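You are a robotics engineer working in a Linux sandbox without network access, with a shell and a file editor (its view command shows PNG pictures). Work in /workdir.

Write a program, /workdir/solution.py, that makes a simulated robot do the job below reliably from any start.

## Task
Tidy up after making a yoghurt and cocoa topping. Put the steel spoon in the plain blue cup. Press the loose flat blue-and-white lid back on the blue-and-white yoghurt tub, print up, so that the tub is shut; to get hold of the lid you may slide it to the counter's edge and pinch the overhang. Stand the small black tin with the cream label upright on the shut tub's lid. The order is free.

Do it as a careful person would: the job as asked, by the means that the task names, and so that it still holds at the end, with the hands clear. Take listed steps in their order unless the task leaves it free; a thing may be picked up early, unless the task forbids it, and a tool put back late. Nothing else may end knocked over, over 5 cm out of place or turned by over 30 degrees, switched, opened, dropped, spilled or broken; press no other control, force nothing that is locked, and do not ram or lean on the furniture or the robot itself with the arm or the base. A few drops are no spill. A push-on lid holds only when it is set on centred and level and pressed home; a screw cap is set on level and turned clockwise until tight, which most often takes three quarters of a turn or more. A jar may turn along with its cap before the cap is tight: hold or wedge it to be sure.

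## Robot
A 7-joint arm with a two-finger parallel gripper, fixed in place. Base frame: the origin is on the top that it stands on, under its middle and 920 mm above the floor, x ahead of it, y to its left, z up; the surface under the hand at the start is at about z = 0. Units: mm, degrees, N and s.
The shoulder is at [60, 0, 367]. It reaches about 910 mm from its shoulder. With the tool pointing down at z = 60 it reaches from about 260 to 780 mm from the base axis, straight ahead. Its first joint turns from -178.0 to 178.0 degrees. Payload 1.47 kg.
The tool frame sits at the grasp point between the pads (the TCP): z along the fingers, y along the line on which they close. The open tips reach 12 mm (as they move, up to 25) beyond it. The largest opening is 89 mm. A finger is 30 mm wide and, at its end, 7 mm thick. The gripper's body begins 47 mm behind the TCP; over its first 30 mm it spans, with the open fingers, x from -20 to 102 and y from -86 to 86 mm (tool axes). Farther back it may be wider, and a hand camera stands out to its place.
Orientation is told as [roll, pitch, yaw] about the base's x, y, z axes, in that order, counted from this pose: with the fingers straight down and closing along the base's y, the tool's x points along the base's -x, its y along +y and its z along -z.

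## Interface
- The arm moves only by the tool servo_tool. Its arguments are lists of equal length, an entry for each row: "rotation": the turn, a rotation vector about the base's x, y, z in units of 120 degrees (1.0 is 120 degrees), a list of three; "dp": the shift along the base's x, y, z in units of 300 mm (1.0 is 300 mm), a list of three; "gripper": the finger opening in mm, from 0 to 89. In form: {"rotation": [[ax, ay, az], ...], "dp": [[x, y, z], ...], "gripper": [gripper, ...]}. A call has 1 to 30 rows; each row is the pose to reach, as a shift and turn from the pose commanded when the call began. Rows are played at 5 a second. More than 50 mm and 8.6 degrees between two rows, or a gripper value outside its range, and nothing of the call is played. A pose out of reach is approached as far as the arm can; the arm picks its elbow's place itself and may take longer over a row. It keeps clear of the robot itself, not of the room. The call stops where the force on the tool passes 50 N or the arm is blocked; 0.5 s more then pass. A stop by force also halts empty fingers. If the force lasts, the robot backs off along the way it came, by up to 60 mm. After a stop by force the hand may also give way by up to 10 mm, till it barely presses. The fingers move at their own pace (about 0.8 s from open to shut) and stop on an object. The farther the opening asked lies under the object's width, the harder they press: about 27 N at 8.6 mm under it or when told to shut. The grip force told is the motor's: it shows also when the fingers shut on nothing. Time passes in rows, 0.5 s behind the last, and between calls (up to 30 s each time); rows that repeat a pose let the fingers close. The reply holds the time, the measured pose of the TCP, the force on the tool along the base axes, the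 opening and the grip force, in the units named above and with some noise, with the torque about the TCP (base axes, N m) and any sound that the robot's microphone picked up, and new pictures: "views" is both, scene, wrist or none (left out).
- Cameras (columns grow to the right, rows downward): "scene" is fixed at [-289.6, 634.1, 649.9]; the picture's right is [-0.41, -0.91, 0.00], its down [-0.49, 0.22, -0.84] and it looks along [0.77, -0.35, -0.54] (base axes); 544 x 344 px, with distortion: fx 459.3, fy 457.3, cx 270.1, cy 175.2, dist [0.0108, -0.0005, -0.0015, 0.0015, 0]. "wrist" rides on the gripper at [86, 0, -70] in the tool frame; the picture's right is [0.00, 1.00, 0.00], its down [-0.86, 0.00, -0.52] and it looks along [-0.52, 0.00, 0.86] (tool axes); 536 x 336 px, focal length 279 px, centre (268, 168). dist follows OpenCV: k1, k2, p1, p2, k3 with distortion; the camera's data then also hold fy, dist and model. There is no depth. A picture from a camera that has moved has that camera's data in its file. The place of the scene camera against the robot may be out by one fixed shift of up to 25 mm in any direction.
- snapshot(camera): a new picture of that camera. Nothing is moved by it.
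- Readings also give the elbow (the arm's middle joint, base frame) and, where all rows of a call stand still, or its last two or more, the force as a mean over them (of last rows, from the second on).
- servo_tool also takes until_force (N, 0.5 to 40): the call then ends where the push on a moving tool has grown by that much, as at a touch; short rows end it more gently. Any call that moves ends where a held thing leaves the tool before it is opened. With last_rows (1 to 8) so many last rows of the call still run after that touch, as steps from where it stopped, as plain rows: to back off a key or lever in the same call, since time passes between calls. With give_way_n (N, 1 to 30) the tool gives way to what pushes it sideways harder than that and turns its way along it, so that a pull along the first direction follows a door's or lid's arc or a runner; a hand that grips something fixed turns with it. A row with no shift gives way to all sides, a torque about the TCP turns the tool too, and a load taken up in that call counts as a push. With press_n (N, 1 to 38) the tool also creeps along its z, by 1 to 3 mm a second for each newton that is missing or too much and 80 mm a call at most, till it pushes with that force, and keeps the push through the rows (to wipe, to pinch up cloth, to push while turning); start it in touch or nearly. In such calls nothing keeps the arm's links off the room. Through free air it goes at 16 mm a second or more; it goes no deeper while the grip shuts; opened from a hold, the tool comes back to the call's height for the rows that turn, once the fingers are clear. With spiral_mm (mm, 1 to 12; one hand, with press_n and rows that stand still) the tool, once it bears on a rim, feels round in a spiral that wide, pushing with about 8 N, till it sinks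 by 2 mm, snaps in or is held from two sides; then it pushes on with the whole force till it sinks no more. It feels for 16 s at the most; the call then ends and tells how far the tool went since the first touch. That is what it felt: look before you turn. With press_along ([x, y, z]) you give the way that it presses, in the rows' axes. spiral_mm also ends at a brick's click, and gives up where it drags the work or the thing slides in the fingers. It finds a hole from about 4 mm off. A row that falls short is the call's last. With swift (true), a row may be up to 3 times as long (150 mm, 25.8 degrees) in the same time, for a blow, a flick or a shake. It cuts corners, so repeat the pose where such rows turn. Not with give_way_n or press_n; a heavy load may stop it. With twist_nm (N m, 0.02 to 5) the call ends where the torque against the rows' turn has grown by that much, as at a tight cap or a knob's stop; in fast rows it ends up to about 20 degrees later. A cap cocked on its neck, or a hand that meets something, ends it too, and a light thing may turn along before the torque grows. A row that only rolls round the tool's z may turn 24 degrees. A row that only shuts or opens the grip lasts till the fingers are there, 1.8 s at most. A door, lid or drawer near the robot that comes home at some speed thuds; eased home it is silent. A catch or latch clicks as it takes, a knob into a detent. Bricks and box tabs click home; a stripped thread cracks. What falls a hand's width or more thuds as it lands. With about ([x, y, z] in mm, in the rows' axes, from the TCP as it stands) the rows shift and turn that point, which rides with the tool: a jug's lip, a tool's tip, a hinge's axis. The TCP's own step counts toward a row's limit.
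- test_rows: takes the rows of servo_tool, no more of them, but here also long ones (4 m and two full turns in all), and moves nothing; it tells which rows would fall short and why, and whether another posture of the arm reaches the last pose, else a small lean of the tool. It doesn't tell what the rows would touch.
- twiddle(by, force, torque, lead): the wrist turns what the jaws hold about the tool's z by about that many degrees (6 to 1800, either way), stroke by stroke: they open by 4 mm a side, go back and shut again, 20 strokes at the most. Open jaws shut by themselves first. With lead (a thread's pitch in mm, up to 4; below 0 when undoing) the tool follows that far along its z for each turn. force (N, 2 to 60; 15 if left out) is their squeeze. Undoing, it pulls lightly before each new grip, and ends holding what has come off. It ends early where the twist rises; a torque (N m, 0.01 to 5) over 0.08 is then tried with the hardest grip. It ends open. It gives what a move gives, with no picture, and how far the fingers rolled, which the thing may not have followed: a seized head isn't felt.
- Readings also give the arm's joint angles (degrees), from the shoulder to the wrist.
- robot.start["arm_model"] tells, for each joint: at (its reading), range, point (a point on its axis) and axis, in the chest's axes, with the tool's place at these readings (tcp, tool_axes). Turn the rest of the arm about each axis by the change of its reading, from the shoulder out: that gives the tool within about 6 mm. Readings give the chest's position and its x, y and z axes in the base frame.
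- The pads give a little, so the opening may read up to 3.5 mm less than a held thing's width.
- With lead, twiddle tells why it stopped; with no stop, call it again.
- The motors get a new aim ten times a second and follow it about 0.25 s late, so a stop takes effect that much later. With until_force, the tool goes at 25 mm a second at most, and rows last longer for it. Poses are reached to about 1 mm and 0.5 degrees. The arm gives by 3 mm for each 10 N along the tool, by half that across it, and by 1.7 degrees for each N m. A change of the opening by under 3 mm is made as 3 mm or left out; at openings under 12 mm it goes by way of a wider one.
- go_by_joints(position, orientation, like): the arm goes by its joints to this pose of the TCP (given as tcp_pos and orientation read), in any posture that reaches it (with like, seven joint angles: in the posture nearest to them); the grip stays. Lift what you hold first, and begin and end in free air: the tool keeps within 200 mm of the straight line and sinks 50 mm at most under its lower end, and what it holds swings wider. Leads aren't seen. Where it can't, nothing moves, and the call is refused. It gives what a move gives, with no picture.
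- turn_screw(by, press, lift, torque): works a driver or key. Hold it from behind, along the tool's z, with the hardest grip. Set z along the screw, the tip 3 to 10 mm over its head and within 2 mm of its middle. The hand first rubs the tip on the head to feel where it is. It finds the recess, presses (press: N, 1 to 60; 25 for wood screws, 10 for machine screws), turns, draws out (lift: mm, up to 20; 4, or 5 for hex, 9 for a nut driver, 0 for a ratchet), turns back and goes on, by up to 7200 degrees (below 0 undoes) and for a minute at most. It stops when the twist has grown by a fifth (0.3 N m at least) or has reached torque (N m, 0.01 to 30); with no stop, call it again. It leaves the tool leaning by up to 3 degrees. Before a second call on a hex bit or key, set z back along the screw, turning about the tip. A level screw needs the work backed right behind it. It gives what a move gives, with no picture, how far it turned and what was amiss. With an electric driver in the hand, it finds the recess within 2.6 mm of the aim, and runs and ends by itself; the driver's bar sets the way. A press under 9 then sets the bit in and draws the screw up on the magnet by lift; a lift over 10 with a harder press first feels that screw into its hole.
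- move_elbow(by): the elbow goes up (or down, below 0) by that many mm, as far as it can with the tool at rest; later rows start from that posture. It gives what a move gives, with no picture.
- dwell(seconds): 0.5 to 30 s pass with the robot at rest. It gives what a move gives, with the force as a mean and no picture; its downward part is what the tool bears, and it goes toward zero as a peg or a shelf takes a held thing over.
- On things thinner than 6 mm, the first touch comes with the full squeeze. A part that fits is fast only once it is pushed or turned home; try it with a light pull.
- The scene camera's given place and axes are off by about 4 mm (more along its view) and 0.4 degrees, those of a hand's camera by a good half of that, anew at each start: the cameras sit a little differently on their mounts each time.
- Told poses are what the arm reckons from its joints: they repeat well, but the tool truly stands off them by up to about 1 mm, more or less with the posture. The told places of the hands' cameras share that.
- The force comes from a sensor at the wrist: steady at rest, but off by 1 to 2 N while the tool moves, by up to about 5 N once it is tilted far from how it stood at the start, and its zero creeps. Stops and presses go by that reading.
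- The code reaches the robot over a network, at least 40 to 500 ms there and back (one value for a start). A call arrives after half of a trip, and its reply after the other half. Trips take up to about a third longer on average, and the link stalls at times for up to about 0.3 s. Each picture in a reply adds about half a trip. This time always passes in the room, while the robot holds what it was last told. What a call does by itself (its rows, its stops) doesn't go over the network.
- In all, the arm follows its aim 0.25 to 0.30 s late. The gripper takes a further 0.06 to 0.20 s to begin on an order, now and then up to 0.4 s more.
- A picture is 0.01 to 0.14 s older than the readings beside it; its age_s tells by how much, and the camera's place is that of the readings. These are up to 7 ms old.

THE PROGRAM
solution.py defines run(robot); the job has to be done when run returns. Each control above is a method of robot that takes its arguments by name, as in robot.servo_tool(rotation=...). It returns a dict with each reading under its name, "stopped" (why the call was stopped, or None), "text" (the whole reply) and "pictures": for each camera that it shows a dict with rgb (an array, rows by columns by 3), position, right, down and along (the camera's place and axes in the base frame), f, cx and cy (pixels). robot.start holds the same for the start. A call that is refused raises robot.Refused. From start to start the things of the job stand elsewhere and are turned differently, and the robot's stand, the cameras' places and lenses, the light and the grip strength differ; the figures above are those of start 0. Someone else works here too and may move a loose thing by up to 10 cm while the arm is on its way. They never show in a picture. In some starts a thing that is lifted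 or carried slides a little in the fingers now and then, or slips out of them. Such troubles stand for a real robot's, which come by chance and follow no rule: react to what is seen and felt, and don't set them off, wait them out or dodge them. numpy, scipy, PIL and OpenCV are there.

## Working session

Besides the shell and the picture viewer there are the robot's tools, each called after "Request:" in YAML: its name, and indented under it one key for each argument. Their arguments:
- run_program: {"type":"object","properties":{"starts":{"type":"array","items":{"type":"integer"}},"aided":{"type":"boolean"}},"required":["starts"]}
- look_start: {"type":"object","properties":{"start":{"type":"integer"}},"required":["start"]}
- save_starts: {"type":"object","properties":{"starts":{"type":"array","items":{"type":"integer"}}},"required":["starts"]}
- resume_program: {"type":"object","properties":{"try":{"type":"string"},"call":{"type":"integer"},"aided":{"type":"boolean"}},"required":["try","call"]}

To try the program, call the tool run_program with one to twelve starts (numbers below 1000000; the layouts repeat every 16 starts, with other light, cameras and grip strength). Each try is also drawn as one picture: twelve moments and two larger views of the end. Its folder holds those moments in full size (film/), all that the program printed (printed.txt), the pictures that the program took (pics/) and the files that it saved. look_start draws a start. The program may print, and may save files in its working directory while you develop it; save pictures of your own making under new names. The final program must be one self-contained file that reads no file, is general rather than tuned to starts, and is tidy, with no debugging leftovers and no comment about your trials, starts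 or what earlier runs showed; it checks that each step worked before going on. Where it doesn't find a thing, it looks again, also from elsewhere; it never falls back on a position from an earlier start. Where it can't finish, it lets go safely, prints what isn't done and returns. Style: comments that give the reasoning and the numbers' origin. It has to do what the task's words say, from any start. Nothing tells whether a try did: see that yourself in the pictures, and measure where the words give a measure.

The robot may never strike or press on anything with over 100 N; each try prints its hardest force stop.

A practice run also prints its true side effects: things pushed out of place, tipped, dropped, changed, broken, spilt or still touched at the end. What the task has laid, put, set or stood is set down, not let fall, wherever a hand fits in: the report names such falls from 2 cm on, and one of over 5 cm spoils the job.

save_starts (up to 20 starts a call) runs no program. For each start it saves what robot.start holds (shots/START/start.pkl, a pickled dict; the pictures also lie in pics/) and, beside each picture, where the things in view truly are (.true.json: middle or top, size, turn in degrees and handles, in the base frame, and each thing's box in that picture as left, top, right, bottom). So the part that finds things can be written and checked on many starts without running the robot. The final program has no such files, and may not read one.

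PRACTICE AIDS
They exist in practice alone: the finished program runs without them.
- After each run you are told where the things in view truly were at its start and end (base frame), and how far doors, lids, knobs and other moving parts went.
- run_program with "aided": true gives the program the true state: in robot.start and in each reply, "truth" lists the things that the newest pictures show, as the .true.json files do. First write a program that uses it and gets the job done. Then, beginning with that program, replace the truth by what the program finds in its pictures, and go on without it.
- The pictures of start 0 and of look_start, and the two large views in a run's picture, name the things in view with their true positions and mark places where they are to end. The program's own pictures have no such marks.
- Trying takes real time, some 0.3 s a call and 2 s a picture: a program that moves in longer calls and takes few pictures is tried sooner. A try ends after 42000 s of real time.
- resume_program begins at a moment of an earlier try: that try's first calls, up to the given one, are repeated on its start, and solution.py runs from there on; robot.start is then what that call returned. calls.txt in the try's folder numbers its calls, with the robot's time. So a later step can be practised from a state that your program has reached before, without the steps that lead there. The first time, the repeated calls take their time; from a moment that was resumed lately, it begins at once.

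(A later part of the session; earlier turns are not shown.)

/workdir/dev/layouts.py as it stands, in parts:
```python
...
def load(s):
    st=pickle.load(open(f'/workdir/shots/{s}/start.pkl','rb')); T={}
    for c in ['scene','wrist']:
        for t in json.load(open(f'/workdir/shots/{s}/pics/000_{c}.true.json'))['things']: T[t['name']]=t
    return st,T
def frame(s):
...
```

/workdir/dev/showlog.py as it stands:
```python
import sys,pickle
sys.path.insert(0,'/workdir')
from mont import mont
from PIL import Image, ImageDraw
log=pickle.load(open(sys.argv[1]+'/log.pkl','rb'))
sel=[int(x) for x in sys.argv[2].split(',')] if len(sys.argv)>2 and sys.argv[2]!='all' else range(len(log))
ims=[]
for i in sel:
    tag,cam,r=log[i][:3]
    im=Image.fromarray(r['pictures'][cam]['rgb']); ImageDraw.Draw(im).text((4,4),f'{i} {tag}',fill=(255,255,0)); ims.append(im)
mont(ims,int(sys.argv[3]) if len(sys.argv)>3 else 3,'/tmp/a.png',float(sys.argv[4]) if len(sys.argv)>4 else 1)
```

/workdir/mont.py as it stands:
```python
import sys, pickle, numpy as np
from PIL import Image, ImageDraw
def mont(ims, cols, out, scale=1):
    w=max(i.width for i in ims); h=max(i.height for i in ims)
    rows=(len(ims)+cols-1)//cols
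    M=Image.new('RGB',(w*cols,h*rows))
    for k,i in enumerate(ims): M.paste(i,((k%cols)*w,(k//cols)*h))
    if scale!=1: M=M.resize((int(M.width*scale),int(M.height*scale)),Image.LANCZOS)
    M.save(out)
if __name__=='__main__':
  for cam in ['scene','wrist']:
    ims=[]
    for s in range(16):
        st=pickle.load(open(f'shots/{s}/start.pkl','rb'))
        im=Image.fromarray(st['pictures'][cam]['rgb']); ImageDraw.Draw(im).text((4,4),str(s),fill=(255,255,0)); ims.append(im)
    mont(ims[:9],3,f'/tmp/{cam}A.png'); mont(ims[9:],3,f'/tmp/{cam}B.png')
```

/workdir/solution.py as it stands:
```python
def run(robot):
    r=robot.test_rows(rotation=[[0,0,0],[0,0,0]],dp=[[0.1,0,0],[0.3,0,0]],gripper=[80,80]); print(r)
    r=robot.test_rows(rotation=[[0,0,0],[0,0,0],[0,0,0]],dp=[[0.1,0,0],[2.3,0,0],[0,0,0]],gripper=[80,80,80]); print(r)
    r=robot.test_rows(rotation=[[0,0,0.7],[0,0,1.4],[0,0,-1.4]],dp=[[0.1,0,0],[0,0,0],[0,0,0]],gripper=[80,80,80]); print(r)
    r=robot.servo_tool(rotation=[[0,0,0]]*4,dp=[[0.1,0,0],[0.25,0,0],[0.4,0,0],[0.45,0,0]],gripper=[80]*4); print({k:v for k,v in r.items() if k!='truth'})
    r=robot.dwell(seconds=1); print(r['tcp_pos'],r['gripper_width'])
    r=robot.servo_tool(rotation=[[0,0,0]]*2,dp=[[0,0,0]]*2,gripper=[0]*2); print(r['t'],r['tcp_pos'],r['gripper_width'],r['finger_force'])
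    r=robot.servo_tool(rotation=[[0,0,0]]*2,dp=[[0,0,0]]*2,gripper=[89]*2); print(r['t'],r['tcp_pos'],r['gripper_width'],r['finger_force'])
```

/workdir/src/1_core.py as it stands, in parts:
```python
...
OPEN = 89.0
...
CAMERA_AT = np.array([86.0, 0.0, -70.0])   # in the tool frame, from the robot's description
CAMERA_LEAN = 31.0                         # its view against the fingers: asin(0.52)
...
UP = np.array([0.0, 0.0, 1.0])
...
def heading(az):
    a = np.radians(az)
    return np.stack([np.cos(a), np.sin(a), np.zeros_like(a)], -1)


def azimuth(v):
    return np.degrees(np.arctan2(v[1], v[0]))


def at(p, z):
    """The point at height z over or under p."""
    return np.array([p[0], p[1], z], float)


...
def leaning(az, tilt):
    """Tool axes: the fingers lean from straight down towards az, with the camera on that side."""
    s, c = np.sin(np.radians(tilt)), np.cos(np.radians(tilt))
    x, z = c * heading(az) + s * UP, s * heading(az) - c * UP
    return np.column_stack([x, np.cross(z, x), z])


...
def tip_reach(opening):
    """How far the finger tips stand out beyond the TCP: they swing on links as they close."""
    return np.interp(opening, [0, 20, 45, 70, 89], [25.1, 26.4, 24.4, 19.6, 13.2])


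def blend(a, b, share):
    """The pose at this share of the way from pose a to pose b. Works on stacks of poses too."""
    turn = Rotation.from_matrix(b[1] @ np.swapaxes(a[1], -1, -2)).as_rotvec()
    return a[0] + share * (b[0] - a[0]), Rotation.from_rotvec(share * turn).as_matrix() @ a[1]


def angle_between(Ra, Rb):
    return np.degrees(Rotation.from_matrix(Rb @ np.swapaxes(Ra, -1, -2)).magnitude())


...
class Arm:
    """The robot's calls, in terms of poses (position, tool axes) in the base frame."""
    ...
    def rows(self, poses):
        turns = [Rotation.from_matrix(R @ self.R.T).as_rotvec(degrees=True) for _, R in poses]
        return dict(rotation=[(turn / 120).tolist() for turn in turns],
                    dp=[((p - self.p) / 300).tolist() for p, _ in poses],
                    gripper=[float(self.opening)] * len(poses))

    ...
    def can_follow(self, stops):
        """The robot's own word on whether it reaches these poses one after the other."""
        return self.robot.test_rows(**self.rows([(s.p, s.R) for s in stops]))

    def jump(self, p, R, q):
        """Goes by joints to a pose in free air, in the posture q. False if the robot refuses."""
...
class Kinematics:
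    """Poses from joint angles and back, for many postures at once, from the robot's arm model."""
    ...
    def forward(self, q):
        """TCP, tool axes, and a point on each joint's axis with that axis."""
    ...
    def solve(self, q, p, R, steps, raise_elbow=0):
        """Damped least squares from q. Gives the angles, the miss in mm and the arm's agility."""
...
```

```bash
cd /workdir
python - <<'EOF'
s=open('src/1_core.py').read()
s=s.replace('''        """The robot's own word on whether it reaches these poses one after the other."""
        return self.robot.test_rows(**self.rows([(s.p, s.R) for s in stops]))
''','''        """The robot's own word on whether it reaches these poses one after the other."""
        return "would fall short" not in self.robot.test_rows(**self.rows([(s.p, s.R) for s in stops]))
''')
open('src/1_core.py','w').write(s)
EOF
cat > src/3_plan.py <<'EOF'
# ------------------------------------------------------------------------------------ planning

# A stop of a route. `near` names what the fingers and their load are meant to come close to on
# the way there, and `load` gives balls (x, y, z, radius) round the held thing, in the tool frame.
Stop = namedtuple("Stop", "p R opening near load", defaults=(OPEN, (), ()))
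Route = namedtuple("Route", "stops price")

# Balls round the hand's body, the camera and the wrist, in the tool frame.
BODY = [(0, y, z, r) for y in (-27, 0, 27) for z, r in ((-75, 24), (-105, 28), (-135, 33))]
BODY += [(86, 0, -90, 22), (52, 0, -100, 18), (0, -55, -160, 16)]
BODY += [(0, 0, z, 42) for z in (-170, -205, -240)]


def finger_balls(opening):
    """Balls round the fingers and their knuckles, which stand 86 mm out when open."""
    tip, half = tip_reach(opening), opening / 2
    balls = [(x, half + 5, tip - back, 7) for x in (-8, 8) for back in (7, 20, 33, 46)]
    balls += [(0, half + 15, -45, 14), (0, half + 29, -63, 14), (0, half + 27, -88, 15)]
    return [(x, side * y, z, r) for x, y, z, r in balls for side in (-1, 1)]


def arm_balls(points, axes):
    """Balls round the last joints' housings and the forearm, with their radii."""
    wrist, elbow = points[:, 5], points[:, 3]
    centres = [points[:, 6], wrist + 30 * axes[:, 5], wrist - 30 * axes[:, 5]]
    centres += [wrist + share * (elbow - wrist) for share in (0.2, 0.4, 0.6, 0.8, 1.0)]
    return np.stack(centres, 1), np.array([44, 46, 46, 52, 62, 70, 70, 70.0])


def outside(sideways, above):
    """Distance from a solid, given those from its side and its top; below zero inside it."""
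    return np.hypot(np.maximum(sideways, 0), np.maximum(above, 0)) + np.minimum(np.maximum(sideways, above), 0)


class Room:
    """What is known to stand about: the job's things, the counter and other clutter."""

    def __init__(self):
        self.things = {}     # name -> upright cylinders (centre, radius, top)
        self.edge = None
        self.clutter = None

    def gaps(self, X):
        """Distance of the points X from each solid, by name."""
        x, y, z = np.moveaxis(X, -1, 0)
        gaps = {name: np.min([outside(np.hypot(x - c[0], y - c[1]) - r, z - top) for c, r, top in parts], 0)
                for name, parts in self.things.items()}
        # The robot's own stand, a plate 100 mm high, and its column up to the shoulder.
        gaps["stand"] = np.minimum(outside(np.maximum(np.abs(x) - 160, np.abs(y - 35) - 190), z - 100),
                                   outside(np.hypot(x - 60, y) - 110, z - 450))
        gaps["counter"] = z if self.edge is None else outside(self.edge.into_aisle(X), z)
        return gaps

    def risk(self, X, radii, exempt=0, near=()):
        """Terms of the cost of a stack of ball sets; the first `exempt` balls may touch `near`."""
        terms = {}
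        for name, gap in self.gaps(X).items():
            gap = (gap - radii)[:, exempt * (name in near):].min(1)
            terms[name] = np.where(gap > 1, 30 * np.exp(-np.maximum(gap, 0) / 10), np.inf)
        if self.clutter is not None:    # its hull is larger than it is, so no gap rules a route out
            terms["clutter"] = 20 * np.exp(-(self.clutter.gap(X) - radii).min(1) / 10)
        if self.edge is not None:
            # Black things do not show on the black counter. Appliances stand at the back, so
            # the less of the hand is low down there, the better.
            deep = np.clip((self.edge.inside(X) + radii - 230) / 60, 0, 1)
            low = np.clip((250 - X[..., 2] + radii) / 40, 0, 1)
            terms["unseen"] = (deep * low * radii ** 2).sum(1) / 1500
        return terms


class Planner:
    """Ranks routes by clearance, by ease of reach and by their own price."""

    def __init__(self, kinematics, room):
        self.kin, self.room = kinematics, room

    @staticmethod
    def sample(routes):
        """Poses of all routes side by side, 35 mm and 12 degrees apart at most, each with its stop."""
        legs = [(np.array([s.p for s in stops]), np.array([s.R for s in stops]), stops[0])
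                for stops in zip(*(route.stops for route in routes))]
        samples = [legs[0]]
        for a, b in zip(legs, legs[1:]):
            count = int(max(np.linalg.norm(b[0] - a[0], axis=1).max() / 35, angle_between(a[1], b[1]).max() / 12)) + 1
            samples += [(*blend(a, b, (i + 1) / count), b[2]) for i in range(count)]
        return samples

    def hand_risk(self, p, R, stop):
        free = [*stop.load, *finger_balls(stop.opening)]
        balls = np.array(free + BODY, float)
        return self.room.risk(p[:, None] + balls[:, :3] @ R.transpose(0, 2, 1), balls[:, 3], len(free), stop.near)

    @staticmethod
    def worst(terms_along_the_way):
        return sum(np.max([terms[name] for terms in terms_along_the_way], 0) for name in terms_along_the_way[0])

    def rank(self, routes, q_now, by_joints):
        """Yields the possible routes, best first, with the joint angles at their first stop.

        With by_joints that stop is reached in any posture; else it is where the arm stands.
        """
        samples = self.sample(routes)
        cost = self.worst([self.hand_risk(*sample) for sample in samples]) + [route.price for route in routes]
        which = np.flatnonzero(np.isfinite(cost))
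        if by_joints and len(which):
            which, q = self.postures(which, samples[0], q_now)
        else:
            q = np.tile(q_now, (len(which), 1))
        if not len(which):
            return
        first, travel = q, np.abs(q - q_now).sum(1) / 4
        terms = []
        for p, R, _ in samples:
            last = q
            q, miss, agility = self.kin.solve(q, p[which], R[which], 5)
            travel = travel + np.abs(q - last).sum(1) / 2
            margin = np.degrees(np.minimum(q - self.kin.limits[:, 0], self.kin.limits[:, 1] - q).min(1))
            terms.append(self.room.risk(*arm_balls(*self.kin.forward(q)[2:])))
            terms[-1].update(reach=np.where(miss < 2, 0.5 / (agility + 0.01), np.inf), limits=30 * np.exp(-margin / 8))
        total = cost[which] + travel + self.worst(terms)
        for i in np.argsort(total)[:np.isfinite(total).sum()]:
            yield routes[which[i]], first[i]

    def postures(self, which, entry, q_now):
        """The distinct elbow-up postures in which the arm reaches the routes' first stops."""
        guesses = self.kin.guesses(entry[0][which])
        which = np.repeat(which, guesses.shape[1])
        q, miss, _ = self.kin.solve(guesses.reshape(-1, 7), entry[0][which], entry[1][which], 26, raise_elbow=20)
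        good = (miss < 2) & (np.abs(q[:, 2]) < 0.5)
        which, q = which[good], q[good]
        distinct = np.unique(np.column_stack([which, np.round(q / 0.3)]), axis=0, return_index=True)[1]
        return which[distinct], q[distinct]


def view_routes(target, height, shoulder):
    """Poses from which the wrist camera, at this height, looks at the target: best straight down."""
    away = azimuth(target - shoulder)
    routes = []
    for slant in (0, 8, 16, 24, 32, 40):
        camera = at(target - heading(away) * np.tan(np.radians(slant)) * (height - target[2]), height)
        tip = Rotation.from_rotvec(heading(away - 90) * np.radians(slant)).as_matrix()
        for yaw in range(-150, 181, 30):
            R = tip @ leaning(away + yaw, CAMERA_LEAN)
            routes.append(Route([Stop(camera - R @ CAMERA_AT, R)], slant / 2 + abs(yaw) / 60))
    return routes


EOF
cat > dev/t2.py <<'EOF'
import pickle,time
class Picture:
    def __init__(s,d,arm): s.d=d
def run(robot):
    arm=Arm(robot); kin=Kinematics(robot.start); room=Room(); pl=Planner(kin,room); log=[]
    T={}
    def upd(r):
        for t in r['truth']: T[t['name']]=t
    upd(robot.start)
    def view(target,h,tag):
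        t0=time.process_time()
        for route,q in pl.rank(view_routes(np.array(target,float),h,kin.shoulder),arm.q,True):
            s=route.stops[0]; t1=time.process_time()-t0
            if arm.jump(s.p,s.R,q): break
            print('refused')
        r=robot.snapshot(camera='wrist'); upd(r); log.append((tag,'wrist',r,arm.reply))
        print(tag,round(t1,2),round(route.price,1),np.degrees(q).round(),np.abs(np.degrees(arm.q-q)).max().round(),arm.p,np.linalg.norm(arm.p-s.p).round(1))
    lid=np.array(T['lid']['centre']); n=heading(T['lid']['yaw']+90); a=np.cross(UP,n)
    view(lid,420,'lid')
    for i,j in ((60,200),(330,200),(330,-200),(60,-200)): view(at(lid+n*i+a*j,0),500,f'survey {i} {j}')
    for nm,z in (('cupping spoon',8),('bean cup',85),('cocoa tin',115),('dairy tub',109)):
        if nm in T: view(at(T[nm]['centre'],z),420,nm)
    pickle.dump(log,open('log.pkl','wb'))
EOF
cat src/1_core.py src/3_plan.py dev/t2.py > solution.py
```

```text
(no output)
```

Request:
run_program:
  starts: [16,17,18,19,20,21,22,23]
  aided: true

```text
start 16: the program ran to its end; ended at 23 s after 18 calls; force stops 0; side effects: none; picture: runs/027_start16/film.png
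truly, at the start (base frame, mm): cupping spoon middle [341.0, 403.0, 7.0], turned 175.0 degrees; bean cup middle [405.0, 171.0, 43.0], turned 25.0 degrees; dairy tub middle [487.0, 679.0, 55.0], turned -76.0 degrees; cocoa tin middle [606.0, 583.0, 43.0], turned 169.0 degrees; lid middle [330.0, 532.0, 5.0], turned -90.0 degrees
truly, at the end (base frame, mm): cupping spoon middle [341.0, 403.0, 7.0], turned 175.0 degrees; bean cup middle [405.0, 171.0, 43.0], turned 25.0 degrees; dairy tub middle [487.0, 679.0, 55.0], turned -76.0 degrees; cocoa tin middle [606.0, 583.0, 43.0], turned 169.0 degrees; lid middle [330.0, 532.0, 5.0], turned -90.0 degrees; cocoa tin lid middle [606.0, 583.0, 100.0], turned 169.0 degrees; recipe block middle [750.0, 730.0, 95.0], turned -90.0 degrees
truly, parts that move: kettle lid turns from 0 (shut) to 82 (open) degrees: -0 at the start, -0 to -0 on the way, -0 at the end; shop grinder grind dial turns from 0 (shut) to 120 (open) degrees: 60 at the start, 60 to 60 on the way, 60 at the end; kettle switch turns from 0 (shut) to 14 (open) degrees: -0 at the start, -0 to -0 on the way, -0 at the end
lid 0.07 0.5 [ 57.   5.  -0. 123.  35.  32. -62.] 4.0 [332.5 494.8 316. ] 0.7
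survey 60 200 0.08 0.0 [66. 38. -0. 64.  0. 47. -0.] 1.0 [374.6 698.1 396.3] 0.7
survey 330 200 0.07 8.0 [53. 37. -2. 77.  3. 19. -2.] 1.0 [565.2 614.5 389.1] 1.2
survey 330 -200 0.07 0.0 [ 29.  12.  -0. 103.   0.  34.  -0.] 1.0 [627.5 313.4 395.9] 0.6
survey 60 -200 0.05 0.0 [ 44. -31.   1. 146.   1.  33.  -1.] 1.0 [363.2 305.2 395.8] 0.3
cupping spoon 0.07 0.5 [ 48. -15.   0. 143.  37.  31. -66.] 0.0 [337.6 365.6 315.8] 0.2
bean cup 0.05 1.0 [   5.  -23.   -0.  146.   37.   58. -102.] 1.0 [402.5 132.7 315.6] 0.7
cocoa tin 0.07 0.0 [48. 39. -1. 76.  1. 34. -1.] 1.0 [580.1 555.8 315.8] 0.3
dairy tub 0.07 0.0 [58. 40. -1. 74.  1. 35. -1.] 1.0 [469.2 646.2 317.1] 2.8

start 17: the program ran to its end; ended at 20 s after 18 calls; force stops 0; side effects: none; picture: runs/027_start17/film.png
truly, at the start (base frame, mm): cupping spoon middle [422.0, 371.0, 7.0], turned 27.0 degrees; bean cup middle [612.0, 502.0, 43.0], turned 25.0 degrees; dairy tub middle [470.0, 505.0, 55.0], turned 0.0 degrees; cocoa tin middle [750.0, 419.0, 43.0], turned 58.0 degrees; lid middle [330.0, 533.0, 5.0], turned -90.0 degrees; kettle lid middle [616.0, 97.0, 215.0], turned to -0.0 degrees (shut 0.0, open 82.0)
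truly, at the end (base frame, mm): cupping spoon middle [422.0, 371.0, 7.0], turned 27.0 degrees; bean cup middle [612.0, 502.0, 43.0], turned 25.0 degrees; dairy tub middle [470.0, 505.0, 55.0], turned 0.0 degrees; cocoa tin middle [750.0, 419.0, 43.0], turned 58.0 degrees; lid middle [330.0, 533.0, 5.0], turned -90.0 degrees; cocoa tin lid middle [750.0, 419.0, 100.0], turned 58.0 degrees; coffee box middle [750.0, 303.0, 85.0], turned -98.0 degrees
truly, parts that move: kettle lid turns from 0 (shut) to 82 (open) degrees: -0 at the start, -0 to -0 on the way, -0 at the end
lid 0.08 1.0 [ 50.  15.   0. 105.  37.  56. -93.] 2.0 [350.8 501.5 315.9] 0.3
survey 60 200 0.07 0.0 [66. 38. -0. 64.  0. 47. -0.] 0.0 [375.4 698.7 395.5] 0.9
survey 330 200 0.07 8.0 [53. 37. -2. 76.  3. 19. -2.] 0.0 [563.4 617.2 389.3] 1.4
survey 330 -200 0.07 0.0 [ 29.  12.  -0. 103.   0.  34.  -0.] 0.0 [625.8 315.8 395.9] 1.7
survey 60 -200 0.06 0.0 [ 45. -31.   0. 146.  -0.  33.  -0.] 1.0 [363.9 306.1 396.1] 0.6
cupping spoon 0.07 0.0 [ 45. -13.   0. 146.   0.  16.  -0.] 1.0 [396.  344.4 316. ] 0.6
bean cup 0.07 0.0 [43. 28. -1. 94.  1. 27. -1.] 2.0 [583.6 476.6 315.2] 0.7
cocoa tin 0.07 0.0 [32. 41. -1. 72.  1. 36. -1.] 1.0 [717.5 399.  314.7] 1.1
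dairy tub 0.07 0.0 [ 51.  11.  -0. 119.   0.  20.  -0.] 3.0 [446.9 475.5 315.8] 0.7

start 18: the program ran to its end; ended at 20 s after 18 calls; force stops 0; side effects: none; picture: runs/027_start18/film.png
truly, at the start (base frame, mm): cupping spoon middle [446.0, -320.0, 7.0], turned -39.0 degrees; bean cup middle [468.0, -614.0, 43.0], turned -89.0 degrees; dairy tub middle [731.0, -475.0, 55.0], turned -176.0 degrees; cocoa tin middle [617.0, -615.0, 43.0], turned 76.0 degrees; lid middle [637.0, -330.0, 5.0], turned -180.0 degrees; kettle lid middle [201.0, -616.0, 215.0], turned to -0.0 degrees (shut 0.0, open 82.0); kettle switch middle [119.0, -542.0, 38.0], turned to -0.0 degrees (shut 0.0, open 14.0); kettle middle [174.0, -625.0, 114.0], turned -160.0 degrees
truly, at the end (base frame, mm): cupping spoon middle [446.0, -320.0, 7.0], turned -39.0 degrees; bean cup middle [468.0, -614.0, 43.0], turned -89.0 degrees; dairy tub middle [731.0, -475.0, 55.0], turned -176.0 degrees; cocoa tin middle [617.0, -615.0, 43.0], turned 76.0 degrees; lid middle [637.0, -330.0, 5.0], turned -180.0 degrees; cocoa tin lid middle [617.0, -615.0, 100.0], turned 76.0 degrees; recipe block middle [730.0, -750.0, 95.0], turned -180.0 degrees
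truly, parts that move: kettle lid turns from 0 (shut) to 82 (open) degrees: -0 at the start, -0 to -0 on the way, -0 at the end; kettle switch turns from 0 (shut) to 14 (open) degrees: -0 at the start, -0 to -0 on the way, -0 at the end
lid 0.07 0.5 [-24.  17.  -1. 107. -32.  34.  58.] 1.0 [ 618.2 -297.6  315.6] 0.2
survey 60 200 0.07 4.0 [-26.  36.  -1.  74.   1.  32.  -1.] 0.0 [ 753.5 -348.7  390.9] 0.8
survey 330 200 0.07 12.0 [-40.  38.  -0.  81.  -0.   6.   0.] 1.0 [ 673.6 -520.1  389.4] 1.0
survey 330 -200 0.07 0.0 [-60.  27.  -0.  81.   0.  40.  -0.] 1.0 [ 417.7 -627.1  395.8] 0.7
survey 60 -200 0.06 0.0 [-46. -15.   0. 134.   0.  30.  -0.] 1.0 [ 410.7 -362.4  396.2] 0.7
cupping spoon 0.07 0.5 [-47. -13.   0. 141.  37.  31. -65.] 3.0 [ 408.5 -314.1  315.6] 0.6
bean cup 0.08 0.0 [-56.  26.  -1.  96.   1.  27.  -0.] 1.0 [ 447.1 -582.9  316.1] 0.5
cocoa tin 0.07 0.0 [-47.  47.  -1.  62.   1.  40.  -0.] 1.0 [ 591.7 -586.9  315.2] 0.5
dairy tub 0.07 0.0 [-35.  45.  -1.  66.   1.  38.  -0.] 0.0 [ 698.7 -455.   316.5] 2.5

start 19: the program ran to its end; ended at 22 s after 18 calls; force stops 0; side effects: none; picture: runs/027_start19/film.png
truly, at the start (base frame, mm): cupping spoon middle [511.0, 55.0, 7.0], turned -117.0 degrees; bean cup middle [595.0, -63.0, 43.0], turned -137.0 degrees; dairy tub middle [820.0, 217.0, 55.0], turned 178.0 degrees; cocoa tin middle [890.0, -137.0, 43.0], turned -85.0 degrees; lid middle [629.0, 162.0, 5.0], turned -135.0 degrees
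truly, at the end (base frame, mm): cupping spoon middle [511.0, 55.0, 7.0], turned -117.0 degrees; bean cup middle [595.0, -63.0, 43.0], turned -137.0 degrees; dairy tub middle [820.0, 217.0, 55.0], turned 178.0 degrees; cocoa tin middle [890.0, -137.0, 43.0], turned -85.0 degrees; lid middle [629.0, 162.0, 5.0], turned -135.0 degrees; recipe block middle [1047.0, -14.0, 95.0], turned -135.0 degrees; cocoa tin lid middle [890.0, -137.0, 100.0], turned -85.0 degrees
truly, parts that move: kettle lid turns from 0 (shut) to 82 (open) degrees: -0 at the start, -0 to -0 on the way, -0 at the end; kettle switch turns from 0 (shut) to 14 (open) degrees: -0 at the start, -0 to -0 on the way, -0 at the end
lid 0.08 1.0 [  3.  14.   0. 107.  37.  55. -93.] 0.0 [618.8 126.5 315.9] 1.4
survey 60 200 0.07 0.0 [19. 36. -0. 67.  0. 46. -0.] 0.0 [777.2 248.6 396.2] 0.5
survey 330 200 0.07 8.0 [ 6. 37. -2. 77.  3. 19. -2.] 2.0 [853.3  58.2 389.8] 0.9
survey 330 -200 0.07 0.0 [-18.  14.  -0. 101.   0.  35.  -0.] 1.0 [ 685.6 -200.   395.4] 1.4
survey 60 -200 0.06 0.0 [ -4. -30.   1. 146.   1.  33.  -1.] 0.0 [493.  -20.1 395.3] 0.7
cupping spoon 0.06 1.0 [ -6. -10.  -4. 135.  37.  54. -99.] 3.0 [496.9  19.5 315.9] 1.1
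bean cup 0.07 1.0 [-21.   5.   0. 118.  38.  54. -96.] 1.0 [572.7 -91.7 315.4] 1.5
cocoa tin 0.07 0.0 [-9. 51. -1. 55.  1. 43. -0.] 1.0 [ 852.2 -129.4  314.7] 1.9
dairy tub 0.07 0.0 [17. 37. -1. 79.  1. 33. -1.] 0.0 [782.7 209.5 316.3] 3.1

start 20: the program ran to its end; ended at 23 s after 18 calls; force stops 0; side effects: none; picture: runs/027_start20/film.png
truly, at the start (base frame, mm): cupping spoon middle [329.0, 372.0, 7.0], turned -141.0 degrees; bean cup middle [596.0, 342.0, 43.0], turned -89.0 degrees; dairy tub middle [479.0, 636.0, 55.0], turned -52.0 degrees; cocoa tin middle [518.0, 468.0, 43.0], turned 2.0 degrees; lid middle [330.0, 538.0, 5.0], turned -90.0 degrees
truly, at the end (base frame, mm): cupping spoon middle [329.0, 372.0, 7.0], turned -141.0 degrees; bean cup middle [596.0, 342.0, 43.0], turned -89.0 degrees; dairy tub middle [479.0, 636.0, 55.0], turned -52.0 degrees; cocoa tin middle [518.0, 468.0, 43.0], turned 2.0 degrees; lid middle [330.0, 538.0, 5.0], turned -90.0 degrees; cocoa tin lid middle [518.0, 468.0, 100.0], turned 2.0 degrees; recipe block middle [750.0, 730.0, 95.0], turned -90.0 degrees
truly, parts that move: kettle lid turns from 0 (shut) to 82 (open) degrees: -0 at the start, -0 to -0 on the way, -0 at the end
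lid 0.07 0.5 [ 58.   6.  -0. 121.  35.  32. -62.] 1.0 [332.8 500.5 315.5] 0.6
survey 60 200 0.07 0.0 [66. 40. -0. 62.  0. 48. -0.] 1.0 [375.  704.  395.4] 0.6
survey 330 200 0.07 8.0 [53. 38. -2. 75.  3. 20. -2.] 0.0 [565.6 621.3 389.3] 0.8
survey 330 -200 0.07 0.0 [ 30.  13.  -0. 102.   0.  34.  -0.] 1.0 [627.9 319.  396. ] 0.9
survey 60 -200 0.06 0.0 [ 44. -30.   1. 146.   1.  33.  -1.] 0.0 [363.3 311.4 395.5] 0.6
cupping spoon 0.06 1.0 [ 37.  -9.  -0. 134.  38.  54. -99.] 0.0 [344.1 337.3 315.5] 0.5
bean cup 0.07 0.5 [ 27.  12.  -0. 114.  33.  33. -60.] 1.0 [578.6 308.2 315.4] 0.5
cocoa tin 0.07 0.5 [ 40.  15.  -0. 109.  32.  34. -59.] 2.0 [509.4 430.6 315.7] 1.2
dairy tub 0.07 0.0 [57. 31. -1. 89.  1. 29. -1.] 1.0 [459.  604.2 315.9] 0.8

start 21: the program ran to its end; ended at 22 s after 18 calls; force stops 0; side effects: none; picture: runs/027_start21/film.png
truly, at the start (base frame, mm): cupping spoon middle [548.0, 468.0, 7.0], turned 175.0 degrees; bean cup middle [403.0, 343.0, 43.0], turned 121.0 degrees; dairy tub middle [438.0, 698.0, 55.0], turned 127.0 degrees; cocoa tin middle [722.0, 450.0, 43.0], turned -55.0 degrees; lid middle [330.0, 541.0, 5.0], turned -90.0 degrees; kettle lid middle [616.0, 105.0, 215.0], turned to -0.0 degrees (shut 0.0, open 82.0); kettle middle [625.0, 78.0, 114.0], turned -70.0 degrees; kettle switch middle [542.0, 23.0, 38.0], turned to -0.0 degrees (shut 0.0, open 14.0); kettle base middle [614.0, 108.0, 12.0], turned -70.0 degrees; coffee box middle [750.0, 311.0, 85.0], turned -98.0 degrees
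truly, at the end (base frame, mm): cupping spoon middle [548.0, 468.0, 7.0], turned 175.0 degrees; bean cup middle [403.0, 343.0, 43.0], turned 121.0 degrees; dairy tub middle [438.0, 698.0, 55.0], turned 127.0 degrees; cocoa tin middle [722.0, 450.0, 43.0], turned -55.0 degrees; lid middle [330.0, 541.0, 5.0], turned -90.0 degrees; recipe block middle [750.0, 730.0, 95.0], turned -90.0 degrees; cocoa tin lid middle [722.0, 450.0, 100.0], turned -55.0 degrees
truly, parts that move: kettle lid turns from 0 (shut) to 82 (open) degrees: -0 at the start, -0 to -0 on the way, -0 at the end; kettle switch turns from 0 (shut) to 14 (open) degrees: -0 at the start, -0 to -0 on the way, -0 at the end
lid 0.07 0.5 [ 58.   6.  -0. 121.  35.  32. -62.] 2.0 [332.1 503.7 315.4] 0.5
survey 60 200 0.07 0.0 [66. 41. -0. 60.  0. 48. -0.] 1.0 [374.3 706.7 395.4] 0.5
survey 330 200 0.07 8.0 [53. 39. -2. 74.  3. 20. -2.] 1.0 [564.4 624.2 389.6] 0.9
survey 330 -200 0.07 0.0 [ 30.  13.  -0. 102.   0.  34.  -0.] 1.0 [626.1 322.2 396.4] 1.4
survey 60 -200 0.05 0.0 [ 45. -29.   1. 145.   1.  33.  -1.] 0.0 [364.2 314.2 395.4] 0.6
cupping spoon 0.08 0.0 [ 44.  15.  -0. 112.   0.  21.  -0.] 2.0 [520.8 441.3 315.9] 0.7
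bean cup 0.07 1.0 [ 59.  -4.   2. 129. -38.  54.  98.] 2.0 [366.  352.6 315.6] 0.6
cocoa tin 0.07 0.0 [35. 39. -1. 75.  1. 34. -1.] 1.0 [691.1 428.5 316. ] 0.5
dairy tub 0.07 0.0 [62. 38. -1. 78.  1. 33. -1.] 2.0 [421.4 664.8 315.7] 1.3

start 22: the program ran to its end; ended at 22 s after 18 calls; force stops 0; side effects: none; picture: runs/027_start22/film.png
truly, at the start (base frame, mm): cupping spoon middle [318.0, 356.0, 7.0], turned 86.0 degrees; bean cup middle [455.0, 466.0, 43.0], turned -175.0 degrees; dairy tub middle [430.0, 741.0, 55.0], turned 41.0 degrees; cocoa tin middle [580.0, 424.0, 43.0], turned 10.0 degrees; lid middle [330.0, 533.0, 5.0], turned -90.0 degrees
truly, at the end (base frame, mm): bean cup middle [455.0, 466.0, 43.0], turned -175.0 degrees; dairy tub middle [430.0, 741.0, 55.0], turned 41.0 degrees; cocoa tin middle [580.0, 424.0, 43.0], turned 10.0 degrees; lid middle [330.0, 533.0, 5.0], turned -90.0 degrees; cocoa tin lid middle [580.0, 424.0, 100.0], turned 10.0 degrees; recipe block middle [750.0, 780.0, 95.0], turned -90.0 degrees
truly, parts that move: kettle lid turns from 0 (shut) to 82 (open) degrees: -0 at the start, -0 to -0 on the way, -0 at the end
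lid 0.07 1.0 [ 50.  15.   0. 105.  37.  56. -93.] 1.0 [350.6 501.3 315.7] 0.2
survey 60 200 0.07 0.0 [66. 38. -0. 64.  0. 47. -0.] 0.0 [374.3 698.9 396.3] 0.7
survey 330 200 0.08 8.0 [53. 37. -2. 76.  3. 19. -2.] 0.0 [563.7 616.8 390.6] 1.5
survey 330 -200 0.07 0.0 [ 29.  12.  -0. 103.   0.  34.  -0.] 1.0 [626.3 315.8 396.4] 1.5
survey 60 -200 0.06 0.0 [ 44. -31.   1. 146.   1.  33.  -1.] 1.0 [363.2 306.4 395.6] 0.3
cupping spoon 0.05 1.0 [  36.  -13.   -0.  137.   38.   55. -100.] 2.0 [333.5 321.4 315.9] 0.3
bean cup 0.08 0.5 [ 44.   7.  -0. 119.  34.  32. -62.] 4.0 [448.3 429.2 316.2] 0.6
cocoa tin 0.07 0.5 [ 34.  18.  -0. 106.  32.  35. -58.] 0.0 [566.1 389.7 315.7] 1.0
dairy tub 0.07 0.0 [64. 47. -1. 63.  1. 39. -0.] 1.0 [413.  707.1 316.2] 0.6

start 23: the program ran to its end; ended at 23 s after 18 calls; force stops 0; side effects: none; picture: runs/027_start23/film.png
truly, at the start (base frame, mm): cupping spoon middle [370.0, 331.0, 7.0], turned -90.0 degrees; bean cup middle [538.0, 403.0, 43.0], turned 143.0 degrees; dairy tub middle [421.0, 656.0, 55.0], turned -129.0 degrees; cocoa tin middle [786.0, 419.0, 43.0], turned -160.0 degrees; lid middle [330.0, 471.0, 5.0], turned -90.0 degrees
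truly, at the end (base frame, mm): cupping spoon middle [370.0, 331.0, 7.0], turned -90.0 degrees; bean cup middle [538.0, 403.0, 43.0], turned 143.0 degrees; dairy tub middle [421.0, 656.0, 55.0], turned -129.0 degrees; cocoa tin middle [786.0, 419.0, 43.0], turned -160.0 degrees; lid middle [330.0, 471.0, 5.0], turned -90.0 degrees; recipe block middle [750.0, 730.0, 95.0], turned -90.0 degrees
truly, parts that move: kettle lid turns from 0 (shut) to 82 (open) degrees: -0 at the start, -0 to -0 on the way, -0 at the end
lid 0.07 1.0 [ 46.   6.   0. 117.  38.  54. -96.] 2.0 [348.1 438.3 315.7] 0.9
survey 60 200 0.07 0.0 [64. 25. -0. 85.  0. 39. -0.] 1.0 [373.3 636.5 395.8] 0.7
survey 330 200 0.07 4.0 [49. 44. -1. 60.  1. 37. -0.] 1.0 [598.5 601.  390.8] 1.0
survey 330 -200 0.07 0.0 [ 24.   7.  -0. 110.   0.  32.  -0.] 2.0 [625.7 254.4 395.3] 1.2
survey 60 -200 0.06 0.0 [ 37. -40.   2. 152.   3.  37.  -2.] 1.0 [361.3 246.9 395.7] 0.4
cupping spoon 0.05 1.0 [  30.  -10.   -0.  135.   38.   54. -100.] 2.0 [381.4 295.2 315.8] 0.5
bean cup 0.07 0.5 [ 35.  10.  -0. 116.  34.  33. -61.] 2.0 [524.8 367.5 315.6] 0.4
cocoa tin 0.08 0.0 [30. 50. -1. 57.  1. 42. -0.] 1.0 [753.3 399.9 315.9] 0.3
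dairy tub 0.07 0.0 [62. 28. -1. 93.  1. 28. -1.] 1.0 [400.9 622.3 315.4] 2.1
```

```bash
cd /workdir; sed -i 's/^        print(tag.*$//' dev/t2.py; cat src/1_core.py src/3_plan.py dev/t2.py > solution.py; python dev/showlog.py runs/027_start17 all 3
```

```text
(no output)
```

Request:
run_program:
  starts: [24,25,26,27,28,29,30,31]
  aided: true

```text
start 24: the program ran to its end; ended at 24 s after 18 calls; force stops 0; side effects: none; picture: runs/028_start24/film.png
truly, at the start (base frame, mm): cupping spoon middle [518.0, 91.0, 7.0], turned 92.0 degrees; bean cup middle [709.0, 38.0, 43.0], turned 33.0 degrees; dairy tub middle [812.0, 307.0, 55.0], turned 68.0 degrees; cocoa tin middle [919.0, -11.0, 43.0], turned 106.0 degrees; lid middle [680.0, 214.0, 5.0], turned -135.0 degrees
truly, at the end (base frame, mm): cupping spoon middle [518.0, 91.0, 7.0], turned 92.0 degrees; bean cup middle [709.0, 38.0, 43.0], turned 33.0 degrees; dairy tub middle [812.0, 307.0, 55.0], turned 68.0 degrees; cocoa tin middle [919.0, -11.0, 43.0], turned 106.0 degrees; lid middle [680.0, 214.0, 5.0], turned -135.0 degrees; cocoa tin lid middle [919.0, -11.0, 100.0], turned 106.0 degrees
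truly, parts that move: kettle lid turns from 0 (shut) to 82 (open) degrees: -0 at the start, -0 to -0 on the way, -0 at the end

start 25: the program ran to its end; ended at 23 s after 18 calls; force stops 0; side effects: none; picture: runs/028_start25/film.png
truly, at the start (base frame, mm): cupping spoon middle [513.0, -1.0, 7.0], turned 3.0 degrees; bean cup middle [690.0, -188.0, 43.0], turned -3.0 degrees; dairy tub middle [738.0, 272.0, 55.0], turned 55.0 degrees; cocoa tin middle [890.0, -107.0, 43.0], turned -44.0 degrees; lid middle [635.0, 168.0, 5.0], turned -135.0 degrees
truly, at the end (base frame, mm): cupping spoon middle [513.0, -1.0, 7.0], turned 3.0 degrees; bean cup middle [690.0, -188.0, 43.0], turned -3.0 degrees; dairy tub middle [738.0, 272.0, 55.0], turned 55.0 degrees; cocoa tin middle [890.0, -107.0, 43.0], turned -44.0 degrees; lid middle [635.0, 168.0, 5.0], turned -135.0 degrees
truly, parts that move: kettle lid turns from 0 (shut) to 82 (open) degrees: -0 at the start, -0 to -0 on the way, -0 at the end; kettle switch turns from 0 (shut) to 14 (open) degrees: -0 at the start, -0 to -0 on the way, -0 at the end

start 26: the program ran to its end; ended at 24 s after 18 calls; force stops 0; side effects: none; picture: runs/028_start26/film.png
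truly, at the start (base frame, mm): cupping spoon middle [561.0, 21.0, 7.0], turned 79.0 degrees; bean cup middle [710.0, -52.0, 43.0], turned -24.0 degrees; dairy tub middle [825.0, 117.0, 55.0], turned -174.0 degrees; cocoa tin middle [903.0, -39.0, 43.0], turned -64.0 degrees; lid middle [687.0, 161.0, 5.0], turned -135.0 degrees
truly, at the end (base frame, mm): cupping spoon middle [561.0, 21.0, 7.0], turned 79.0 degrees; bean cup middle [710.0, -52.0, 43.0], turned -24.0 degrees; dairy tub middle [825.0, 117.0, 55.0], turned -174.0 degrees; cocoa tin middle [903.0, -39.0, 43.0], turned -64.0 degrees; lid middle [687.0, 161.0, 5.0], turned -135.0 degrees; cocoa tin lid middle [903.0, -39.0, 100.0], turned -64.0 degrees; recipe block middle [1047.0, -14.0, 95.0], turned -135.0 degrees
truly, parts that move: kettle lid turns from 0 (shut) to 82 (open) degrees: -0 at the start, -0 to -0 on the way, -0 at the end; kettle switch turns from 0 (shut) to 14 (open) degrees: -0 at the start, -0 to -0 on the way, -0 at the end

start 27: the program ran to its end; ended at 22 s after 18 calls; force stops 0; side effects: none; picture: runs/028_start27/film.png
truly, at the start (base frame, mm): cupping spoon middle [567.0, -30.0, 7.0], turned 0.0 degrees; bean cup middle [814.0, 36.0, 43.0], turned -8.0 degrees; dairy tub middle [355.0, 74.0, 55.0], turned -173.0 degrees; cocoa tin middle [460.0, 217.0, 43.0], turned 22.0 degrees; lid middle [427.0, -70.0, 5.0], turned 0.0 degrees; cocoa tin lid middle [460.0, 217.0, 100.0], turned 22.0 degrees; recipe block middle [170.0, 350.0, 95.0], turned 0.0 degrees; coffee box middle [657.0, 350.0, 85.0], turned -8.0 degrees
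truly, at the end (base frame, mm): cupping spoon middle [567.0, -30.0, 7.0], turned 0.0 degrees; bean cup middle [814.0, 36.0, 43.0], turned -8.0 degrees; dairy tub middle [355.0, 74.0, 55.0], turned -173.0 degrees; cocoa tin middle [460.0, 217.0, 43.0], turned 22.0 degrees; lid middle [427.0, -70.0, 5.0], turned 0.0 degrees; cocoa tin lid middle [460.0, 217.0, 100.0], turned 22.0 degrees; recipe block middle [170.0, 350.0, 95.0], turned 0.0 degrees
truly, parts that move: kettle lid turns from 0 (shut) to 82 (open) degrees: -0 at the start, -0 to -0 on the way, -0 at the end; kettle switch turns from 0 (shut) to 14 (open) degrees: -0 at the start, -0 to -0 on the way, -0 at the end; shop grinder run switch turns from 8 (shut) to -8 (open) degrees: 8 at the start, 8 to 8 on the way, 8 at the end

start 28: the program ran to its end; ended at 22 s after 20 calls; force stops 0; side effects: none; picture: runs/028_start28/film.png
truly, at the start (base frame, mm): cupping spoon middle [351.0, -428.0, 7.0], turned 90.0 degrees; bean cup middle [499.0, -252.0, 43.0], turned -80.0 degrees; dairy tub middle [190.0, -195.0, 55.0], turned 121.0 degrees; cocoa tin middle [480.0, -2.0, 43.0], turned 103.0 degrees; lid middle [236.0, -334.0, 5.0], turned -45.0 degrees; cocoa tin lid middle [480.0, -2.0, 100.0], turned 103.0 degrees; recipe block middle [368.0, 127.0, 95.0], turned -45.0 degrees; coffee box middle [695.0, -200.0, 85.0], turned -53.0 degrees
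truly, at the end (base frame, mm): cupping spoon middle [351.0, -428.0, 7.0], turned 90.0 degrees; bean cup middle [499.0, -252.0, 43.0], turned -80.0 degrees; dairy tub middle [190.0, -195.0, 55.0], turned 121.0 degrees; cocoa tin middle [480.0, -2.0, 43.0], turned 103.0 degrees; lid middle [236.0, -334.0, 5.0], turned -45.0 degrees; cocoa tin lid middle [480.0, -2.0, 100.0], turned 103.0 degrees
truly, parts that move: kettle lid turns from 0 (shut) to 82 (open) degrees: -0 at the start, -0 to -0 on the way, -0 at the end
refused
refused

start 29: the program ran to its end; ended at 28 s after 18 calls; force stops 0; side effects: none; picture: runs/028_start29/film.png
truly, at the start (base frame, mm): cupping spoon middle [370.0, 329.0, 7.0], turned -90.0 degrees; bean cup middle [547.0, 359.0, 43.0], turned -133.0 degrees; dairy tub middle [448.0, 657.0, 55.0], turned 69.0 degrees; cocoa tin middle [747.0, 431.0, 43.0], turned 138.0 degrees; lid middle [330.0, 469.0, 5.0], turned -90.0 degrees; kettle lid middle [616.0, 33.0, 215.0], turned to -0.0 degrees (shut 0.0, open 82.0); kettle middle [625.0, 6.0, 114.0], turned -70.0 degrees; kettle switch middle [542.0, -49.0, 38.0], turned to -0.0 degrees (shut 0.0, open 14.0)
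truly, at the end (base frame, mm): cupping spoon middle [370.0, 329.0, 7.0], turned -90.0 degrees; bean cup middle [547.0, 359.0, 43.0], turned -133.0 degrees; dairy tub middle [448.0, 657.0, 55.0], turned 69.0 degrees; cocoa tin middle [747.0, 431.0, 43.0], turned 138.0 degrees; lid middle [330.0, 469.0, 5.0], turned -90.0 degrees; recipe block middle [750.0, 730.0, 95.0], turned -90.0 degrees; cocoa tin lid middle [747.0, 431.0, 100.0], turned 138.0 degrees
truly, parts that move: kettle lid turns from 0 (shut) to 82 (open) degrees: -0 at the start, -0 to -0 on the way, -0 at the end; kettle switch turns from 0 (shut) to 14 (open) degrees: -0 at the start, -0 to -0 on the way, -0 at the end

start 30: the program ran to its end; ended at 19 s after 18 calls; force stops 0; side effects: none; picture: runs/028_start30/film.png
truly, at the start (base frame, mm): cupping spoon middle [611.0, 34.0, 7.0], turned 55.0 degrees; bean cup middle [776.0, 46.0, 43.0], turned 51.0 degrees; dairy tub middle [837.0, 262.0, 55.0], turned 136.0 degrees; cocoa tin middle [728.0, -163.0, 43.0], turned -25.0 degrees; lid middle [696.0, 229.0, 5.0], turned -135.0 degrees
truly, at the end (base frame, mm): cupping spoon middle [611.0, 34.0, 7.0], turned 55.0 degrees; bean cup middle [776.0, 46.0, 43.0], turned 51.0 degrees; dairy tub middle [837.0, 262.0, 55.0], turned 136.0 degrees; cocoa tin middle [728.0, -163.0, 43.0], turned -25.0 degrees; lid middle [696.0, 229.0, 5.0], turned -135.0 degrees; recipe block middle [1047.0, -14.0, 95.0], turned -135.0 degrees
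truly, parts that move: kettle lid turns from 0 (shut) to 82 (open) degrees: -0 at the start, -0 to -0 on the way, -0 at the end; kettle switch turns from 0 (shut) to 14 (open) degrees: -0 at the start, -0 to -0 on the way, -0 at the end

start 31: the program ran to its end; ended at 28 s after 18 calls; force stops 0; side effects: none; picture: runs/028_start31/film.png
truly, at the start (base frame, mm): cupping spoon middle [536.0, 33.0, 7.0], turned 140.0 degrees; bean cup middle [678.0, -122.0, 43.0], turned 30.0 degrees; dairy tub middle [689.0, 77.0, 55.0], turned 145.0 degrees; cocoa tin middle [866.0, -172.0, 43.0], turned 124.0 degrees; lid middle [637.0, 212.0, 5.0], turned -135.0 degrees; kettle lid middle [530.0, -298.0, 215.0], turned to -0.0 degrees (shut 0.0, open 82.0); kettle middle [518.0, -323.0, 114.0], turned -115.0 degrees; kettle switch middle [420.0, -304.0, 38.0], turned to -0.0 degrees (shut 0.0, open 14.0); kettle base middle [531.0, -295.0, 12.0], turned -115.0 degrees; coffee box middle [772.0, -248.0, 85.0], turned -143.0 degrees
truly, at the end (base frame, mm): cupping spoon middle [536.0, 33.0, 7.0], turned 140.0 degrees; bean cup middle [678.0, -122.0, 43.0], turned 30.0 degrees; dairy tub middle [689.0, 77.0, 55.0], turned 145.0 degrees; cocoa tin middle [866.0, -172.0, 43.0], turned 124.0 degrees; lid middle [637.0, 212.0, 5.0], turned -135.0 degrees; cocoa tin lid middle [866.0, -172.0, 100.0], turned 124.0 degrees; kettle lid middle [530.0, -298.0, 215.0], turned to -0.0 degrees (shut 0.0, open 82.0); coffee box middle [772.0, -248.0, 85.0], turned -143.0 degrees
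truly, parts that move: kettle lid turns from 0 (shut) to 82 (open) degrees: -0 at the start, -0 to -0 on the way, -0 at the end; kettle switch turns from 0 (shut) to 14 (open) degrees: -0 at the start, -0 to -0 on the way, -0 at the end
```

View /tmp/a.png

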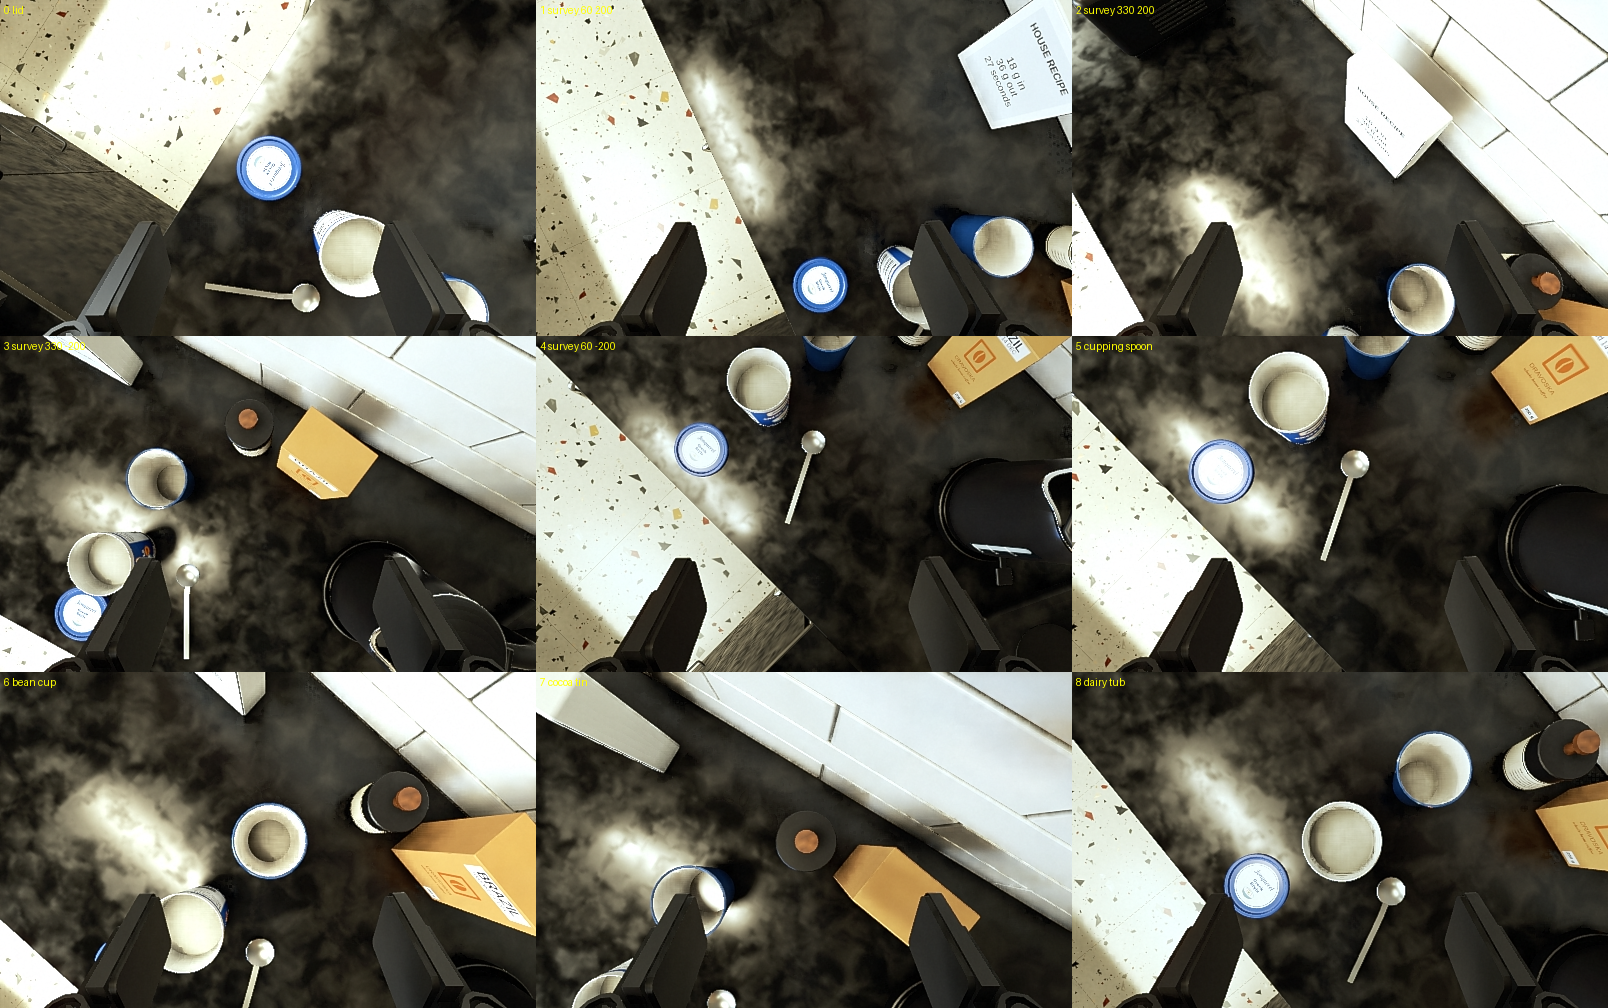

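```bash
cd /workdir; cat > dev/data.py <<'EOF'
import glob,pickle,numpy as np
from PIL import Image, ImageDraw
import sys; sys.path.insert(0,'/workdir')
from mont import mont
def surveys():
    for d in sorted(glob.glob('/workdir/runs/02[78]_start*')):
        log=pickle.load(open(d+'/log.pkl','rb')); T={}
        for e in log:
            for t in e[2]['truth']: T[t['name']]=t
        yield int(d.split('start')[1]),log,T
def show(ims,cols,scale=1,out='/tmp/a.png'):
    L=[]
    for tag,a in ims:
        if a.dtype!=np.uint8: a=np.clip(a*255,0,255).astype(np.uint8)
        im=Image.fromarray(a).convert('RGB'); ImageDraw.Draw(im).text((4,4),str(tag),fill=(255,0,0)); L.append(im)
    mont(L,cols,out,scale)
EOF
python -c "
from dev.data import *
S=list(surveys())
show([(s,l[0][2]['pictures']['wrist']['rgb']) for s,l,T in S],4,0.75)
show([(s,l[3][2]['pictures']['wrist']['rgb']) for s,l,T in S],4,0.75,'/tmp/b.png')
"
```

```text
(no output)
```

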